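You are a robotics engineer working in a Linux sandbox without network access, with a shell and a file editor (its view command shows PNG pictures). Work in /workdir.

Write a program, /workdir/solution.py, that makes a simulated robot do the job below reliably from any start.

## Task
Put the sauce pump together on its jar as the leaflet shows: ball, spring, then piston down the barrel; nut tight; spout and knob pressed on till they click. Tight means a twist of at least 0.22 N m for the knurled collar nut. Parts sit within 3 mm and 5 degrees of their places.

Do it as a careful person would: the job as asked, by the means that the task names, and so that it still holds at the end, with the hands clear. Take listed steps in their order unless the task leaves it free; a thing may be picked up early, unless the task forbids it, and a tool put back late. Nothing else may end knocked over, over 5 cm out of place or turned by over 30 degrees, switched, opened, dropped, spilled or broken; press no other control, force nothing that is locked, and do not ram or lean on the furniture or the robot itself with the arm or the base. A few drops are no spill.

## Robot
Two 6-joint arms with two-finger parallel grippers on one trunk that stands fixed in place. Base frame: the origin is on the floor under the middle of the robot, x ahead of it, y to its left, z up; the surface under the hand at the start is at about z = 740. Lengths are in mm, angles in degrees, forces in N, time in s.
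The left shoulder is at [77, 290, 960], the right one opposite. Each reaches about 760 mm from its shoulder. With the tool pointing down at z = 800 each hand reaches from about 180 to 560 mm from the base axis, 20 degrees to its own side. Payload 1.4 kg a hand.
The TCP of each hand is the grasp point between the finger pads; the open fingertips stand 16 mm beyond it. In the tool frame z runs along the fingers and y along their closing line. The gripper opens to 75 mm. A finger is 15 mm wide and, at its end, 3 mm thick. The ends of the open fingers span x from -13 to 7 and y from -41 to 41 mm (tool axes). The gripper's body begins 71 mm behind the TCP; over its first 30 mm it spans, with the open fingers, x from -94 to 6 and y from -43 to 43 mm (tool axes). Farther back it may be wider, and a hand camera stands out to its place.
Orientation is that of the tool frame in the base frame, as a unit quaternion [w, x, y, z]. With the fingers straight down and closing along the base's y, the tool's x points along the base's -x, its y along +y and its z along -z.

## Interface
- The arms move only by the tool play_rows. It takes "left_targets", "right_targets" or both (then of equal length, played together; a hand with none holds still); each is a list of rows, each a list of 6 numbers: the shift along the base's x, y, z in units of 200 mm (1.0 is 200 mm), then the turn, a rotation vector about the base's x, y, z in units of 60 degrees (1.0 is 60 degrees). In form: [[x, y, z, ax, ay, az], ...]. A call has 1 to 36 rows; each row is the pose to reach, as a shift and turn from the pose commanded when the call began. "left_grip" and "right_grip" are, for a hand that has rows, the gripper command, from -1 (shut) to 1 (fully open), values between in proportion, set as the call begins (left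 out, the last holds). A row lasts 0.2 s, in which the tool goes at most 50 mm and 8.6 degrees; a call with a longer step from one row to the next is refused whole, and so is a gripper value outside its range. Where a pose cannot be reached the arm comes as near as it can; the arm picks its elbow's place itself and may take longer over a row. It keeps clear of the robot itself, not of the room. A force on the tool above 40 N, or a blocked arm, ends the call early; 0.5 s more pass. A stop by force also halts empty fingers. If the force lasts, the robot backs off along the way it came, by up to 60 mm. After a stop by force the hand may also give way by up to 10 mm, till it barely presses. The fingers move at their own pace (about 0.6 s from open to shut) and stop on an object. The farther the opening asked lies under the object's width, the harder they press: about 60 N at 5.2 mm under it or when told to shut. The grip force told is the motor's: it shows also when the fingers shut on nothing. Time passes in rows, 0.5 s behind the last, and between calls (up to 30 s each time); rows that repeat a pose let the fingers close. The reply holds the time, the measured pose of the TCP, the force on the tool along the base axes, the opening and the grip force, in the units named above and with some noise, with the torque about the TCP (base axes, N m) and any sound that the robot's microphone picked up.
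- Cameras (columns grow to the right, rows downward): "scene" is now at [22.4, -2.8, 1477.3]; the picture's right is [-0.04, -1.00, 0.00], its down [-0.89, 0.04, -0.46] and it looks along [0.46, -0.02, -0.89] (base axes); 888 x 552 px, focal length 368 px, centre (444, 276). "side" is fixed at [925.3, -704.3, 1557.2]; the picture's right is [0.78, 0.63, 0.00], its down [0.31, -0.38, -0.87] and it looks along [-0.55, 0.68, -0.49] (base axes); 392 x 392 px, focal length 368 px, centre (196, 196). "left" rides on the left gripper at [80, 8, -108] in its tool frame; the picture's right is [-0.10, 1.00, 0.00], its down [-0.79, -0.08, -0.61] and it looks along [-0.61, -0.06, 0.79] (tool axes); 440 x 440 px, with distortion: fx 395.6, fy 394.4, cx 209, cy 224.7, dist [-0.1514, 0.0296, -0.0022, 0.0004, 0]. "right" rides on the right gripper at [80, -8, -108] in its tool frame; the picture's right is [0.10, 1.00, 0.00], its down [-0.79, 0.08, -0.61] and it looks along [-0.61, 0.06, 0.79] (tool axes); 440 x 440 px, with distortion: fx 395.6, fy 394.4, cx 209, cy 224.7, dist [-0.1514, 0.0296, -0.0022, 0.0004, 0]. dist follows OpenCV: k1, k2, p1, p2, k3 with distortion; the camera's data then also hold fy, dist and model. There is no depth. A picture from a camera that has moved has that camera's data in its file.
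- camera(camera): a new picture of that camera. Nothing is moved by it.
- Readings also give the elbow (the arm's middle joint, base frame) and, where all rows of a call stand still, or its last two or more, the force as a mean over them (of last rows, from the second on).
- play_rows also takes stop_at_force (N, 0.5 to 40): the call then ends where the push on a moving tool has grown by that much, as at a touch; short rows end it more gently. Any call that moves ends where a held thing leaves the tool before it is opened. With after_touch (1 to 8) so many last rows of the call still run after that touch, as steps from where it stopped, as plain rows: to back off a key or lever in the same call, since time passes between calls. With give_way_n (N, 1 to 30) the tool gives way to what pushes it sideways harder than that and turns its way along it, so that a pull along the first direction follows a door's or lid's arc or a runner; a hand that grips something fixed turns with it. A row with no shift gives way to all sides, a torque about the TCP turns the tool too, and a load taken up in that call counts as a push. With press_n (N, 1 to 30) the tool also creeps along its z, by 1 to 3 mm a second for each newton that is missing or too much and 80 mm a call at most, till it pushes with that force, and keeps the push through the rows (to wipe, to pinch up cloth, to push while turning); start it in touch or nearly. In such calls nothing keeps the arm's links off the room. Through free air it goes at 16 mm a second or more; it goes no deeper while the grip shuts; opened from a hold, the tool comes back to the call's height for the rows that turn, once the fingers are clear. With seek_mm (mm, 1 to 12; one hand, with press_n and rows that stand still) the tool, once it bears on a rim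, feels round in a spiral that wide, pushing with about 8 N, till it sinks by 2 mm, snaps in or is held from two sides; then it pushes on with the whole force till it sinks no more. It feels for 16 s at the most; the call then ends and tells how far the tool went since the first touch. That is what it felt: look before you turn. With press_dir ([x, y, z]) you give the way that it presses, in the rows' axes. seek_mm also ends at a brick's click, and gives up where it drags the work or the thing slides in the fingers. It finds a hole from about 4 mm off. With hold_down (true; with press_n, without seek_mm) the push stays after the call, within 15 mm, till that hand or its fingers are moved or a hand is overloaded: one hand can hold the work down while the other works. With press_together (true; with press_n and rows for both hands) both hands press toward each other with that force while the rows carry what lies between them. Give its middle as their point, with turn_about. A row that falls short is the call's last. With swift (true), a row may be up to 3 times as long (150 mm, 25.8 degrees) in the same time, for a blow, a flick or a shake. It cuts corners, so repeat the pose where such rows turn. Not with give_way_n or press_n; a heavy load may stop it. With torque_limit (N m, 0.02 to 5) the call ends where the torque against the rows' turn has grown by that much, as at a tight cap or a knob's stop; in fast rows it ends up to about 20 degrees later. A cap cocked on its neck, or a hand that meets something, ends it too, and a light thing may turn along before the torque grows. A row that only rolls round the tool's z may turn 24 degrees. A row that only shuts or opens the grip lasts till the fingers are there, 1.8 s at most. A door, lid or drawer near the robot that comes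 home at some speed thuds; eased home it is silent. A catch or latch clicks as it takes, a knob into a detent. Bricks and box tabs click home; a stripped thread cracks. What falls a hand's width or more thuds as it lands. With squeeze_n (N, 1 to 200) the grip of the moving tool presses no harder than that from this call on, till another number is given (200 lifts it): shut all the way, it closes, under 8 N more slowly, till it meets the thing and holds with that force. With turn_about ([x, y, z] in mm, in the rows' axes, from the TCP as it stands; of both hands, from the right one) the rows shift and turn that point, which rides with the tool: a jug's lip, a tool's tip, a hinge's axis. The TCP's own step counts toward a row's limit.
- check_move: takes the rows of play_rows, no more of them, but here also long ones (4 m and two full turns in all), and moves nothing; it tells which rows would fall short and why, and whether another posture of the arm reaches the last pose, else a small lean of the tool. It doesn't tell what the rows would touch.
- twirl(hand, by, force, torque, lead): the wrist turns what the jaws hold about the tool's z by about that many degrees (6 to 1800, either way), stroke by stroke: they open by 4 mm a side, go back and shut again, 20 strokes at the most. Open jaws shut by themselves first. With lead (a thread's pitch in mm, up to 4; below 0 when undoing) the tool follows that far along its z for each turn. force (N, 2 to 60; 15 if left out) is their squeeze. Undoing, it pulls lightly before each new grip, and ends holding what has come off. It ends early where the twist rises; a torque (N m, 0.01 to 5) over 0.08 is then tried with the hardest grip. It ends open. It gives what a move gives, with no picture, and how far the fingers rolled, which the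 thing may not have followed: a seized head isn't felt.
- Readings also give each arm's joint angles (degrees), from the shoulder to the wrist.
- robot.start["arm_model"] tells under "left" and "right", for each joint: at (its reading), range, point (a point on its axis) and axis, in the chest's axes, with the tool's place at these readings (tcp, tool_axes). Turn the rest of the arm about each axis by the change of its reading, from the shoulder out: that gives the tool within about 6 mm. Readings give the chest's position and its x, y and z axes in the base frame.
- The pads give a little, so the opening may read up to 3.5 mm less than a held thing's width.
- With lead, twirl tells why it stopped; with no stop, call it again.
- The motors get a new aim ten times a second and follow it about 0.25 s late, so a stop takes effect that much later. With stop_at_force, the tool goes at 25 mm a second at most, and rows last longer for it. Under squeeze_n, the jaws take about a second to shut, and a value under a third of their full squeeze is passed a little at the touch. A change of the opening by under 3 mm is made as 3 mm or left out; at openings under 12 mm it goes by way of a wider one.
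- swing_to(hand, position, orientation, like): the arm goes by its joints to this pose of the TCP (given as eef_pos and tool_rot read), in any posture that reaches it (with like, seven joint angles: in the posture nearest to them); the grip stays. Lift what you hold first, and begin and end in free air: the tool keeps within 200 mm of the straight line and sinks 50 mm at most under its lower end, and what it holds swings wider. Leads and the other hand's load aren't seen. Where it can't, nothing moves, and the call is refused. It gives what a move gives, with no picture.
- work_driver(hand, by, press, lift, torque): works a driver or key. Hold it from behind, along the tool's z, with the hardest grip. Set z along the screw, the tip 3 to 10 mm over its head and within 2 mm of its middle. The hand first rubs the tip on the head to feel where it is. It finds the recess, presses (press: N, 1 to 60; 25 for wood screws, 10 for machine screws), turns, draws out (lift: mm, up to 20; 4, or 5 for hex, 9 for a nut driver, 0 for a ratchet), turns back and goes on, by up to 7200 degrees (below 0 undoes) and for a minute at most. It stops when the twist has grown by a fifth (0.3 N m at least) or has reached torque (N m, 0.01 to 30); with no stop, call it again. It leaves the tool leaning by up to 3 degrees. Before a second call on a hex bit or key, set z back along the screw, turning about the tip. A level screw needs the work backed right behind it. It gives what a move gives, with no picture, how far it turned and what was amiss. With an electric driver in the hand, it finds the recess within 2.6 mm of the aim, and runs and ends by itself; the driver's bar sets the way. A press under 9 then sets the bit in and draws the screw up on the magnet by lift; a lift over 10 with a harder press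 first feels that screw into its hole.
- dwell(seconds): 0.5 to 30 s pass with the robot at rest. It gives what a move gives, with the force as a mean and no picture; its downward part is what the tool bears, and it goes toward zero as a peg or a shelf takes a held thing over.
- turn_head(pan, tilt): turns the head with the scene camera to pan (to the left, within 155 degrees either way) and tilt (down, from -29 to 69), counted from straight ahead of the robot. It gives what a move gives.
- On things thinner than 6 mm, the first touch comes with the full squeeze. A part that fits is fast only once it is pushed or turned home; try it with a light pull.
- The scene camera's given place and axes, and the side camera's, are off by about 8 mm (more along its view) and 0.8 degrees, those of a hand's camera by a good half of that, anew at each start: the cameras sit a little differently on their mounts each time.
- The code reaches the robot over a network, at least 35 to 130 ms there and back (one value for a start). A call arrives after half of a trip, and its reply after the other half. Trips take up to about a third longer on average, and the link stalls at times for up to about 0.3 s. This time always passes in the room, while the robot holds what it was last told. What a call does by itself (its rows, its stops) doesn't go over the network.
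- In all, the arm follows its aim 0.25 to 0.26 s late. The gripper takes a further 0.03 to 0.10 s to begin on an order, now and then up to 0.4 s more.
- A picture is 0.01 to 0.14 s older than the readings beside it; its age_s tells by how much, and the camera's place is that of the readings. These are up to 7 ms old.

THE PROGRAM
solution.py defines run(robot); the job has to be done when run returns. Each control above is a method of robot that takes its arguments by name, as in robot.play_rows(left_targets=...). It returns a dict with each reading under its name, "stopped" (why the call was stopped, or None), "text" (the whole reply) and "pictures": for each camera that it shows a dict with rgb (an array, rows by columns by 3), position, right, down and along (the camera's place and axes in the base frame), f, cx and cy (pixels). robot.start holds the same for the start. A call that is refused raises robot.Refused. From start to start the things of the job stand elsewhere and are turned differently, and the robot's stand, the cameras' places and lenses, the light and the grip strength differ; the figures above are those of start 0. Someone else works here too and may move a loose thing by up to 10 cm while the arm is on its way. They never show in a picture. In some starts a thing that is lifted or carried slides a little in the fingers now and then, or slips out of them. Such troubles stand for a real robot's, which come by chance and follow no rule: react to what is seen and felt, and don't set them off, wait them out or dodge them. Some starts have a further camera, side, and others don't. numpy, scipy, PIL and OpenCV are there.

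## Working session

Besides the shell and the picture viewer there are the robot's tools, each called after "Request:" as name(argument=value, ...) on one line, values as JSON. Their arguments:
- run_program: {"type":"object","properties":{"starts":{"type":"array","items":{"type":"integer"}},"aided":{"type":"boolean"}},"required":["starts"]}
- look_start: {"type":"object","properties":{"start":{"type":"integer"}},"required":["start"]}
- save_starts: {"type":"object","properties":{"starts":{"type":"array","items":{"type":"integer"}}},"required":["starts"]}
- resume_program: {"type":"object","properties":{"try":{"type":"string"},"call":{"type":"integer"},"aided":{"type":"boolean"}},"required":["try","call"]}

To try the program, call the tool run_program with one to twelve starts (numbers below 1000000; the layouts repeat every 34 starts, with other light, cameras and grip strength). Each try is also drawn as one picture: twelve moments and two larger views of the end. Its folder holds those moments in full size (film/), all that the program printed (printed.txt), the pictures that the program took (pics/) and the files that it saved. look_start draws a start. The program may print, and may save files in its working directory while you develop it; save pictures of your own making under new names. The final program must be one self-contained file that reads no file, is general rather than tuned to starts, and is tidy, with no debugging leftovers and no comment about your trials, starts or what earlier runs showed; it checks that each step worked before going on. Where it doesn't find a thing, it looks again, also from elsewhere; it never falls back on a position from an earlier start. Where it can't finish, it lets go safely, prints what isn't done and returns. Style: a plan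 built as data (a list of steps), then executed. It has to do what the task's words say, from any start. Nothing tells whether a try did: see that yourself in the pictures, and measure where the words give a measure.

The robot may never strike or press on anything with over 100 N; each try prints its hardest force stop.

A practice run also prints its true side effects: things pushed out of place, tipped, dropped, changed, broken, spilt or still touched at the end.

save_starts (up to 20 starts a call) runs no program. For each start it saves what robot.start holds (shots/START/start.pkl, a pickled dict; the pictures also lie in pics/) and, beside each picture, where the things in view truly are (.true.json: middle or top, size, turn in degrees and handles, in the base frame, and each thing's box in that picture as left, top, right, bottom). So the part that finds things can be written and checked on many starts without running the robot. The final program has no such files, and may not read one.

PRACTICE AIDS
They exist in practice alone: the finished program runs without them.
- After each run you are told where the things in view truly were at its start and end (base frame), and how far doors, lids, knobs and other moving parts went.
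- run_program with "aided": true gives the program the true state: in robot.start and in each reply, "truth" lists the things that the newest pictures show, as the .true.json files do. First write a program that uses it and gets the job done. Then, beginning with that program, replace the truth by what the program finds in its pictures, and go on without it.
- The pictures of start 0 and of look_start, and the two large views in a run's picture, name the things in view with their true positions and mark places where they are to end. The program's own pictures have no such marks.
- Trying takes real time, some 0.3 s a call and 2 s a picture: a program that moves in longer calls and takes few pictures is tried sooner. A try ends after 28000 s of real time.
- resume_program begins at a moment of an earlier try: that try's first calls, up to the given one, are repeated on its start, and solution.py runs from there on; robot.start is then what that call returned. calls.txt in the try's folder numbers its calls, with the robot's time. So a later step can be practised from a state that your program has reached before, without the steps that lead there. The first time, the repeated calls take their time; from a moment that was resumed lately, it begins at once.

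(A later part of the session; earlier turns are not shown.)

```bash
cd /workdir && wc -l src/*.py dev/*.py && cat build.sh
```

```text
   214 src/a_math.py
   206 src/b_shapes.py
    58 src/c_parts.py
   113 src/c_robot.py
   321 src/d_vision.py
   178 src/e_belief.py
   122 src/f_rig.py
   117 src/g_space.py
   146 src/h_eyes.py
   182 src/h_find.py
   208 src/i_grasp.py
   133 src/j_hands.py
    86 dev/base.py
   152 dev/bundle.py
     3 dev/e1.py
    24 dev/e2.py
    23 dev/e3.py
    51 dev/ekf1.py
    27 dev/findtest.py
    79 dev/fingerfit.py
    59 dev/hooks.py
    27 dev/lib.py
    15 dev/p1.py
    26 dev/p2.py
    20 dev/p3.py
    37 dev/p4.py
    18 dev/p5.py
    15 dev/p6.py
    23 dev/p7.py
     5 dev/scenedet.py
    38 dev/sfm.py
    43 dev/sfm2.py
    37 dev/sfm3.py
    16 dev/show.py
    34 dev/smoke.py
    15 dev/world.py
    30 dev/x1.py
  2901 total
#!/bin/bash
# usage: build.sh [extra dev files]
cd /workdir; cat src/*.py "$@" > solution.py
```

```bash
cd /workdir && cat src/a_math.py src/b_shapes.py src/c_parts.py
```

```text
"""Assembles the sauce pump on its jar with two arms.

Every part has a geometric model. Fitting the models to the pictures feeds one
Kalman filter that holds the parts' poses together with the errors of the arms'
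joints and of the cameras' mounts. Grasps and paths are planned against that
estimate, and PLAN, at the end of the file, lists the steps.
Lengths are in mm, angles in degrees, forces in N.
"""
import functools
import itertools
from dataclasses import dataclass, replace

import cv2
import numpy as np
from scipy.spatial import ConvexHull
from scipy.spatial.transform import Rotation

TABLE_Z = 740.0
BOARD_Z = 750.0
UP = np.array([0.0, 0.0, 1.0])
RAD = np.pi / 180


class Failed(Exception):
    """A step did not work this time; it may be tried again."""


class NoWay(Failed):
    """An arm cannot get there as things stand; nothing has moved."""


# ---------------------------------------------------------------- geometry

def norm(v, keepdims=False):
    return np.sqrt(np.sum(np.square(v), axis=-1, keepdims=keepdims))


def unit(v):
    v = np.asarray(v, float)
    return v / np.maximum(norm(v, keepdims=True), 1e-9)


def ramp(value, low, high):
    return np.clip((value - low) / (high - low), 0, 1)


def wrap(angle):
    return (angle + 180) % 360 - 180


def heading(v):
    return np.degrees(np.arctan2(v[..., 1], v[..., 0]))


def angle_between(a, b):
    return np.degrees(np.arccos(np.clip(np.sum(unit(a) * unit(b), axis=-1), -1, 1)))


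def rot(vector):
    """Rotation matrices from rotation vectors."""
    return Rotation.from_rotvec(np.array(vector, float), degrees=True).as_matrix()


def rotvec(R):
    return Rotation.from_matrix(np.array(R)).as_rotvec(degrees=True)


def about(axis, angle):
    """Rotation matrices about the x, y or z axis (0, 1, 2)."""
    c, s = np.cos(np.radians(angle)), np.sin(np.radians(angle))
    i, j = (axis + 1) % 3, (axis + 2) % 3
    R = np.zeros(np.shape(angle) + (3, 3))
    R[..., axis, axis] = 1
    R[..., i, i], R[..., j, j], R[..., i, j], R[..., j, i] = c, c, -s, s
    return R


def turn_onto(a, b):
    """The smallest rotation that takes direction a to direction b."""
    axis = np.cross(a, b)
    if norm(axis) < 1e-9:
        axis = np.cross(a, [0.6, 0.8, 0.0] if abs(a[2]) > 0.5 else UP)
    return rot(unit(axis) * angle_between(a, b))


def pose(R=None, p=(0.0, 0.0, 0.0)):
    """4 x 4 poses from rotations and positions (either may be a stack)."""
    R, p = np.eye(3) if R is None else np.asarray(R), np.asarray(p, float)
    T = np.zeros(np.broadcast_shapes(R.shape[:-2], p.shape[:-1]) + (4, 4))
    T[..., :3, :3], T[..., :3, 3], T[..., 3, 3] = R, p, 1
    return T


def inverse(T):
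    R = np.swapaxes(T[..., :3, :3], -1, -2)
    return pose(R, -(R @ T[..., :3, 3:])[..., 0])


def carry(T, points):
    """Points (n x 3) taken through a pose or a stack of poses."""
    return np.asarray(points, float) @ np.swapaxes(T[..., :3, :3], -1, -2) + T[..., None, :3, 3]


def place_of(T, point):
    return T[..., :3, :3] @ np.asarray(point, float) + T[..., :3, 3]


def shifted(T, offset):
    return pose(T[..., :3, :3], T[..., :3, 3] + offset)


def nudged(T, delta):
    """T shifted by delta[:3] and turned about its own origin by delta[3:]."""
    return pose(rot(delta[3:]) @ T[:3, :3], T[:3, 3] + delta[:3])


def difference(T, base):
    """The delta for which nudged(base, delta) is T."""
    turn = T[..., :3, :3] @ np.swapaxes(base[..., :3, :3], -1, -2)
    return np.concatenate([T[..., :3, 3] - base[..., :3, 3], rotvec(turn)], axis=-1)


def skew(v):
    return np.cross(np.eye(3), np.asarray(v, float)[..., None, :])


def tilt_of(T):
    return angle_between(T[..., :3, 2], UP)


# ---------------------------------------------------------------- the arm

BASES = {"left": np.array([60.0, 300.0, 960.0]), "right": np.array([60.0, -300.0, 960.0])}
SHOULDER = np.array([20.0, 0.0, 0.0])
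UPPER_ARM = np.array([0.0, 0.0, 264.0])
FOREARM = np.array([245.0, 0.0, 60.0])
WRIST = np.array([0.0, 0.0, -74.0])
HAND = np.array([44.0, 0.0, 166.3])
DOWN = np.diag([-1.0, 1.0, -1.0])
# Joint angles here count from: upper arm upright, forearm level, tool down.
JOINT_LOW = np.array([-145.0, -88.0, -88.0, -178.0, -88.0, -118.0])
JOINT_HIGH = np.array([145.0, 118.0, 85.0, -2.0, 88.0, 118.0])


def chain(hand, q):
    """Points on the six joints, their axes, and the tool's pose."""
    q = np.asarray(q, float)
    yaw = about(2, q[..., 0])
    pitch = [yaw @ about(1, q[..., 1:n].sum(-1)) for n in (2, 3, 4)]
    shoulder = BASES[hand] + yaw @ SHOULDER
    elbow = shoulder + pitch[0] @ UPPER_ARM
    knuckle = elbow + pitch[1] @ FOREARM
    wrist = knuckle + pitch[2] @ WRIST
    R = pitch[2] @ about(0, q[..., 4]) @ about(2, q[..., 5]) @ DOWN
    points = np.stack([BASES[hand] + 0 * wrist, shoulder, elbow, knuckle, wrist, wrist], -2)
    axes = np.stack([yaw[..., 2]] + [yaw[..., 1]] * 3 + [pitch[2][..., 0], -R[..., 2]], -2)
    return points, axes, pose(R, wrist + R @ HAND)


def forward(hand, q):
    return chain(hand, q)[2]


def room_of(q):
    """How many degrees joint angles keep from the joints' ends and from a stretched elbow."""
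    bend = q[..., 2] + np.degrees(np.arctan2(FOREARM[0], FOREARM[2]))
    return np.minimum(np.minimum(q - JOINT_LOW, JOINT_HIGH - q).min(-1), (bend - 8) / 2)


def solve(hand, T):
    """Joint angles for tool poses, and their room."""
    R = T[..., :3, :3]
    wrist = T[..., :3, 3] - R @ HAND - BASES[hand]
    q0 = heading(wrist)
    local = about(2, -q0) @ R @ DOWN
    pitch = np.degrees(np.arctan2(local[..., 0, 2], local[..., 2, 2]))
    q4 = -np.degrees(np.arcsin(np.clip(local[..., 1, 2], -1, 1)))
    q5 = np.degrees(np.arctan2(local[..., 1, 0], local[..., 1, 1]))
    reach = (about(2, -q0) @ wrist[..., None])[..., 0] - SHOULDER - about(1, pitch) @ WRIST
    a, b, d = norm(UPPER_ARM), norm(FOREARM), norm(reach)
    cosine = (d * d - a * a - b * b) / (2 * a * b)
    bend = np.arccos(np.clip(cosine, -1, 1))
    q1 = np.degrees(np.arctan2(reach[..., 0], reach[..., 2])
                    - np.arctan2(b * np.sin(bend), a + b * np.cos(bend)))
    q2 = np.degrees(bend - np.arctan2(FOREARM[0], FOREARM[2]))
    q = np.stack([q0, q1, q2, wrap(pitch - q1 - q2 + 90) - 90, q4, q5], -1)
    return q, np.where(np.abs(cosine) < 1, room_of(q), -99.0)


def gravity_torques(hand, q):
    """Roughly what the arm's own weight asks of each joint (N m)."""
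    points, axes, T = chain(hand, q)
    masses = [(1.2, (points[..., 1, :] + points[..., 2, :]) / 2, 2),
              (1.0, (points[..., 2, :] + points[..., 3, :]) / 2, 3),
              (0.45, (points[..., 3, :] + points[..., 4, :]) / 2, 4),
              (0.4, points[..., 4, :], 5),
              (0.8, place_of(T, [-35, 0, -110]), 6)]
    torques = np.zeros(np.shape(q))
    for mass, centre, joints in masses:
        moments = np.cross(centre[..., None, :] - points, -9.81e-3 * mass * UP)
        torques[..., :joints] += np.sum(moments * axes, -1)[..., :joints]
    return torques


def reading_pose(reply, hand):
    w, x, y, z = reply[hand + "_tool_rot"]
    return pose(Rotation.from_quat([x, y, z, w]).as_matrix(), reply[hand + "_eef_pos"])


def camera_pose(picture):
    u, _, v = np.linalg.svd(np.array([picture["right"], picture["down"], picture["along"]]).T)
    return pose(u @ v, picture["position"])


# ---------------------------------------------------------------- shapes

class Solid:
    """A profile of (r, z) corners swept round the z axis, or round a core rectangle.

    The profile runs anticlockwise. A third number at a corner tells how well it
    shows as a crease (1 if left out); below 0 it is not matched at all.
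    """
    GRID = 0.25
    PAD = 3.0

    def __init__(self, colour, profile, core=(0.0, 0.0), at=None):
        self.colour = colour
        self.corners = np.array([c[:2] for c in profile], float)
        self.crease = np.array([c[2] if len(c) > 2 else 1.0 for c in profile])
        self.core = np.array(core, float)
        self.at = pose() if at is None else at
        self.back = inverse(self.at)
        self.sides = np.roll(self.corners, -1, 0) - self.corners
        self.normals = unit(self.sides[:, ::-1] * [1, -1])
        self.low = np.array([0.0, self.corners[:, 1].min() - self.PAD])
        self.high = self.corners.max(0) + self.PAD
        self.reach = norm(self.core) + self.corners[:, 0].max()
        self.middle = place_of(self.at, [0, 0, (self.low[1] + self.high[1]) / 2])
        self.radius = np.hypot(self.reach, np.ptp(self.corners[:, 1]) / 2)
        self.field = self._distance_field()

    def _distance_field(self):
        cells = np.meshgrid(*[np.arange(a, b + self.GRID, self.GRID)
                              for a, b in zip(self.low, self.high)], indexing="ij")
        cells = np.stack(cells, -1) + [1e-3, 1e-3]
        distance, inside = np.full(cells.shape[:2], 1e3), np.zeros(cells.shape[:2], bool)
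        for corner, side in zip(self.corners, self.sides):
            d = cells - corner
            if corner[0] > 0 or side[0] != 0:
                t = np.clip(d @ side / (side @ side), 0, 1)
                distance = np.minimum(distance, norm(d - t[..., None] * side))
            if side[1] != 0:
                t = d[..., 1] / side[1]
                inside ^= (t >= 0) & (t < 1) & (d[..., 0] < t * side[0])
        return np.where(inside, -distance, distance).astype(np.float32)

    def distance(self, points):
        """Signed distance of points given in the part's frame."""
        p = points @ self.back[:3, :3].T + self.back[:3, 3]
        r = np.hypot(np.maximum(np.abs(p[..., 0]) - self.core[0], 0),
                     np.maximum(np.abs(p[..., 1]) - self.core[1], 0))
        near_r, near_z = np.minimum(r, self.high[0]), np.clip(p[..., 2], self.low[1], self.high[1])
        d = self.field[(near_r / self.GRID + 0.5).astype(int),
                       ((near_z - self.low[1]) / self.GRID + 0.5).astype(int)]
        beyond = np.hypot(r - near_r, p[..., 2] - near_z)
        return np.where(beyond > 0, beyond + np.maximum(d - 1.2, 0), d)

    def ring(self, r, z, spacing):
        """Points round the sweep at (r, z), with their outward directions."""
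        n = 4 * max(2, int(np.pi * r / 2 / spacing + 0.5))
        turn = (np.arange(n) + 0.5) * 2 * np.pi / n
        out = np.stack([np.cos(turn), np.sin(turn)], -1)
        feet = np.sign(out) * self.core
        for axis in (0, 1):
            n = int(2 * self.core[axis] / spacing)
            for side in (-1, 1) if n else ():
                direction = np.tile(np.eye(2)[1 - axis] * side, (n, 1))
                along = np.outer((np.arange(n) + 0.5) * 2 / n - 1, np.eye(2)[axis])
                out = np.vstack([out, direction])
                feet = np.vstack([feet, (direction + along) * self.core])
        return np.c_[feet + r * out, np.full(len(out), z)], np.c_[out, np.zeros(len(out))]

    def skin(self, spacing):
        """Points on the surface with their normals, in the part's frame."""
        points, normals = [], []
        for corner, side, normal in zip(self.corners, self.sides, self.normals):
            if corner[0] == 0 and side[0] == 0:
                continue
            n = max(1, int(norm(side) / spacing + 0.5))
            for r, z in corner + np.outer((np.arange(n) + 0.5) / n, side):
                p, out = self.ring(r, z, spacing)
                keep = slice(None, None, int(np.clip(spacing / norm(side), 1, 4)))
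                points.append(p[keep])
                normals.append((out * normal[0] + UP * normal[1])[keep])
            if normal[0] == 0 and min(corner[0], corner[0] + side[0]) == 0 and self.core.all():
                grid = [np.linspace(-a, a, int(2 * a / spacing) + 1) for a in self.core]
                p = np.array(list(itertools.product(*grid, [corner[1]])))
                points.append(p)
                normals.append(np.tile(UP * normal[1], (len(p), 1)))
        return carry(self.at, np.vstack(points)), np.vstack(normals) @ self.at[:3, :3].T

    def outline(self, eye, spacing):
        """Edges facing the eye: rows of point, tangent, outward, weight, is-contour."""
        eye = place_of(self.back, eye)
        rows = []
        for i, (r, z) in enumerate(self.corners):
            if r == 0 or self.crease[i] < 0:
                continue
            p, out = self.ring(r, z, spacing)
            faces = [out * n[0] + UP * n[1] for n in (self.normals[i - 1], self.normals[i])]
            facing = [np.sum(face * (eye - p), -1) > 0 for face in faces]
            contour = facing[0] ^ facing[1]
            weight = np.where(contour, 1.0, self.crease[i] * (facing[0] & facing[1]))
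            rows.append(np.c_[p, np.cross(UP, out), faces[0] + faces[1], weight, contour])
        feet = self.core * [[1, 1], [1, -1], [-1, 1], [-1, -1]] if self.core.any() else [self.core]
        for i, (corner, side, normal) in enumerate(zip(self.corners, self.sides, self.normals)):
            if abs(normal[0]) < 0.05 or (corner[0] == 0 and side[0] == 0):
                continue
            if max(self.crease[i], self.crease[(i + 1) % len(self.crease)]) < 0:
                continue
            n = max(1, int(norm(side) / spacing + 0.5))
            rz = corner + np.outer((np.arange(n) + 0.5) / n, side)
            for foot, sign in itertools.product(feet, (-1, 1)):
                to_eye = eye[:2] - foot
                cosine = (corner[0] - normal[1] / normal[0] * (eye[2] - corner[1])) / norm(to_eye)
                if abs(cosine) >= 1:
                    continue
                turn = np.arctan2(to_eye[1], to_eye[0]) + sign * np.arccos(cosine)
                out = np.array([np.cos(turn), np.sin(turn), 0])
                if (out[:2] * foot < 0).any():
                    continue
                row = np.r_[unit(out * side[0] + UP * side[1]), out * normal[0] + UP * normal[1],
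                            min(1.0, norm(side) / spacing), 1.0]
                rows.append(np.c_[foot + rz[:, :1] * out[:2], rz[:, 1], np.tile(row, (n, 1))])
        rows = np.vstack(rows) if rows else np.zeros((0, 11))
        rows = rows[rows[:, 9] > 0]
        R = self.at[:3, :3].T
        return np.c_[carry(self.at, rows[:, :3]), rows[:, 3:6] @ R, rows[:, 6:9] @ R, rows[:, 9:]]

    def hides(self, points, eye, slack):
        """Which points (in the part's frame) this solid hides from the eye."""
        ray = unit(eye - points)
        closest = np.sum((self.middle - points) * ray, -1)
        miss = norm(points + closest[:, None] * ray - self.middle)
        half = np.sqrt(np.maximum((self.radius + 3) ** 2 - miss ** 2, 0))
        start, end = np.maximum(closest - half, 0.8), np.minimum(closest + half, norm(eye - points))
        hidden, some = np.zeros(len(points), bool), np.flatnonzero(end > start)
        if len(some):
            steps = np.linspace(0, 1, int(np.clip(self.radius, 14, 60))) ** 1.4
            t = start[some, None] + np.outer((end - start)[some], steps)
            samples = points[some, None] + t[..., None] * ray[some, None]
            hidden[some] = self.distance(samples).min(1) < slack
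        return hidden


def cylinder(colour, radius, z0, z1, at=None, core=(0.0, 0.0), crease=(1, 1)):
    return Solid(colour, [(0, z0), (radius, z0, crease[0]), (radius, z1, crease[1]), (0, z1)],
                 core, at)


class MirrorBall(Solid):
    """Its clearest edge is the line at which it stops mirroring the board."""

    def __init__(self, radius):
        turns = np.linspace(0, np.pi, 17)
        super().__init__("mirror", [(round(radius * np.sin(t), 3), -radius * np.cos(t), 0) for t in turns],
                         at=pose(p=[0, 0, radius]))
        self.size = radius

    def outline(self, eye, spacing):
        rim = super().outline(eye, spacing)
        rim[:, 9] *= 0.4
        to_eye = unit(eye - self.middle)
        horizon = unit(self.ring(1.0, -0.12, 0.17)[0])
        normals = unit(horizon + to_eye)
        along = unit(np.roll(normals, -1, 0) - np.roll(normals, 1, 0))
        weight = ramp(normals @ to_eye, 0.35, 0.55)
        line = np.c_[self.middle + self.size * normals, along, normals - UP, weight, 0 * weight]
        return np.vstack([rim, line[weight > 0]])


def tube(colour, radius, path):
    """Round pieces along a path; only their flanks count as edges."""
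    pieces = []
    for a, b in zip(np.array(path, float), np.array(path[1:], float)):
        length = norm(b - a)
        profile = [(0, 0), (radius, 0, -1), (radius, length / 2, 0), (radius, length, -1), (0, length)]
        pieces.append(Solid(colour, profile, at=pose(turn_onto(UP, unit(b - a)), a)))
    return pieces


class Shape:
    """A rigid thing made of solids. A part's origin is the middle of its underside."""

    def __init__(self, *solids, turns=0):
        self.solids = solids
        self.turns = turns  # looks alike this often in a turn about z; 0 if round
        self.size = max(solid.radius for solid in solids)
        self.spacing = float(np.clip(self.size / 7, 2.5, 14))
        skins = [solid.skin(min(self.spacing, max(solid.radius / 3, 2.5))) for solid in solids]
        self.points = np.vstack([s[0] for s in skins])
        self.normals = np.vstack([s[1] for s in skins])
        self.colours = np.concatenate([[solid.colour] * len(s[0]) for solid, s in zip(solids, skins)])
        self.middle = (self.points.min(0) + self.points.max(0)) / 2
        self.radius = norm(self.points - self.middle).max() + 2
        self.rims = [carry(s.at, np.vstack([s.ring(r, z, self.spacing)[0] for r, z in s.corners]))
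                     for s in solids]

    def lowest(self, R):
        """The point that is lowest in the attitude R."""
        rims = np.vstack(self.rims)
        return rims[np.argmin(rims @ R[2])]

    def distance(self, points):
        return np.min([solid.distance(points) for solid in self.solids], 0)

    def hides(self, points, eye, slack=-0.35):
        return np.any([solid.hides(points, eye, slack) for solid in self.solids], 0)


# ---------------------------------------------------------------- the things

SHAPES = {
    "board": Shape(cylinder("green", 15, -10, 0, core=(135, 405), crease=(0, 1)), turns=1),
    "ring": Shape(Solid("white", [(17, 0, -1), (27, 0, 0), (27, 28), (18.5, 28, 0), (17, 26)])),
    "peg": Shape(Solid("white", [(0, 0), (8, 0, 0), (7.8, 18, 0), (6, 22), (0, 22)])),
    "tee": Shape(Solid("white", [(0, 0), (12, 0, 0), (7, 12.7, 0.3), (7, 18.5, -1), (0, 14.5)])),
    "stand": Shape(
        Solid("steel", [(0, 0), (16, 0, 0), (13, 10, -1), (5, 10, -1), (5, 22, -1), (0, 22)]),
        cylinder("steel", 1, 0, 25.5, at=pose(p=[60, 0, 0]), core=(3, 11), crease=(0, 1)), turns=1),
    "leaflet": Shape(
        cylinder("white", 1, -2, 0, core=(150, 209), crease=(0, 1),
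                 at=pose(about(1, -61.0), [73, 0, 132])), turns=1),
    "jar": Shape(
        Solid("steel", [(0, 16), (8, 16, -1), (8, 120), (4.2, 120, -1), (4.2, 16.5, -1), (0, 16.5)],
              core=(57, 42)),
        Solid("black", [(0, 16.5), (5.8, 16.5, -1), (5.8, 120, -1), (5.7, 120), (5.7, 18, -1), (0, 18)],
              core=(55.4, 40.4)),
        cylinder("black", 8, 0, 16, core=(56.8, 41.8)), turns=2),
    "lid": Shape(
        cylinder("steel", 8.5, 8, 12, core=(58.4, 43.4), crease=(0, 1)),
        Solid("steel", [(0.1, 0, -1), (5, 0, -1), (5, 8, -1), (0.1, 8, -1)], core=(55, 40)),
        Solid("steel", [(17, 12, -1), (22, 12, 0.3), (21, 32), (17.3, 32)]), turns=2),
    "barrel": Shape(
        Solid("white", [(4, 0, -1), (13, 0, 0), (16, 5, 0), (16, 100, 0), (21, 100, 0.5),
                        (21, 109.4, 0.7), (13.6, 110, 0.7), (13, 8, -1), (4, 4, -1)])),
    "ball": Shape(MirrorBall(7.5)),
    "spring": Shape(cylinder("wire", 11.5, 0.5, 63.7, crease=(0, 0))),
    "piston": Shape(
        Solid("blue", [(0, 0), (10.7, 0, 0), (11.8, 1.5, 0), (11.8, 14), (0, 14)]),
        Solid("steel", [(0, 14), (6, 14, 0.5), (6, 84, 0), (4.5, 87, 0.5), (0, 87)])),
    "bush": Shape(
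        Solid("yellow", [(6.3, 0), (12.3, 0, 0), (12.3, 6.5, 0), (20.4, 6.5, 0.3), (20.5, 11.2),
                         (10.4, 11.3, 0.5), (10.5, 22.8, 0.3), (9, 24.3, 0.3), (6.3, 24.3)])),
    "nut": Shape(
        Solid("black", [(23, 0), (27.7, 0, 0), (27.9, 31), (11.1, 31), (11.1, 27, -1), (23, 27, -1)])),
    "spout": Shape(
        Solid("white", [(6, 0, -1), (12.9, 0, 0.3), (13, 29), (5.2, 30, 0.5), (4.2, 39, 0.7), (0, 39),
                        (0, 14), (6, 14, -1)]),
        *tube("white", 5.1, [(13, 0, 22), (78, 0, 21), (87.5, 0, 14), (91, 0, 0)]), turns=1),
    "knob": Shape(
        Solid("brown", [(5, 0), (17.7, 0, 0), (17.9, 14.2, 0.3), (15, 19.6, 0.5), (0, 19.6), (0, 10),
                        (5, 10, -1)])),
}

# What is fixed on the board, in the board's frame.
FIXTURES = {
    "ring": pose(p=[70, 150, 0]),
    "peg": pose(p=[-80, 245, 0]),
    "tee": pose(p=[-80, 160, 0]),
    "stand": pose(about(2, -160.0), [90, -310, 0]),
}
# Parts that are kept on a fixture, and their pose on it.
KEPT = {"ball": ("tee", pose(p=[0, 0, 14.5])), "spout": ("stand", pose(p=[0, 0, 10]))}
# The tilt at which long parts lie on a level top.
LYING = {"barrel": 87.0, "spring": 90.0, "piston": 94.5}
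```

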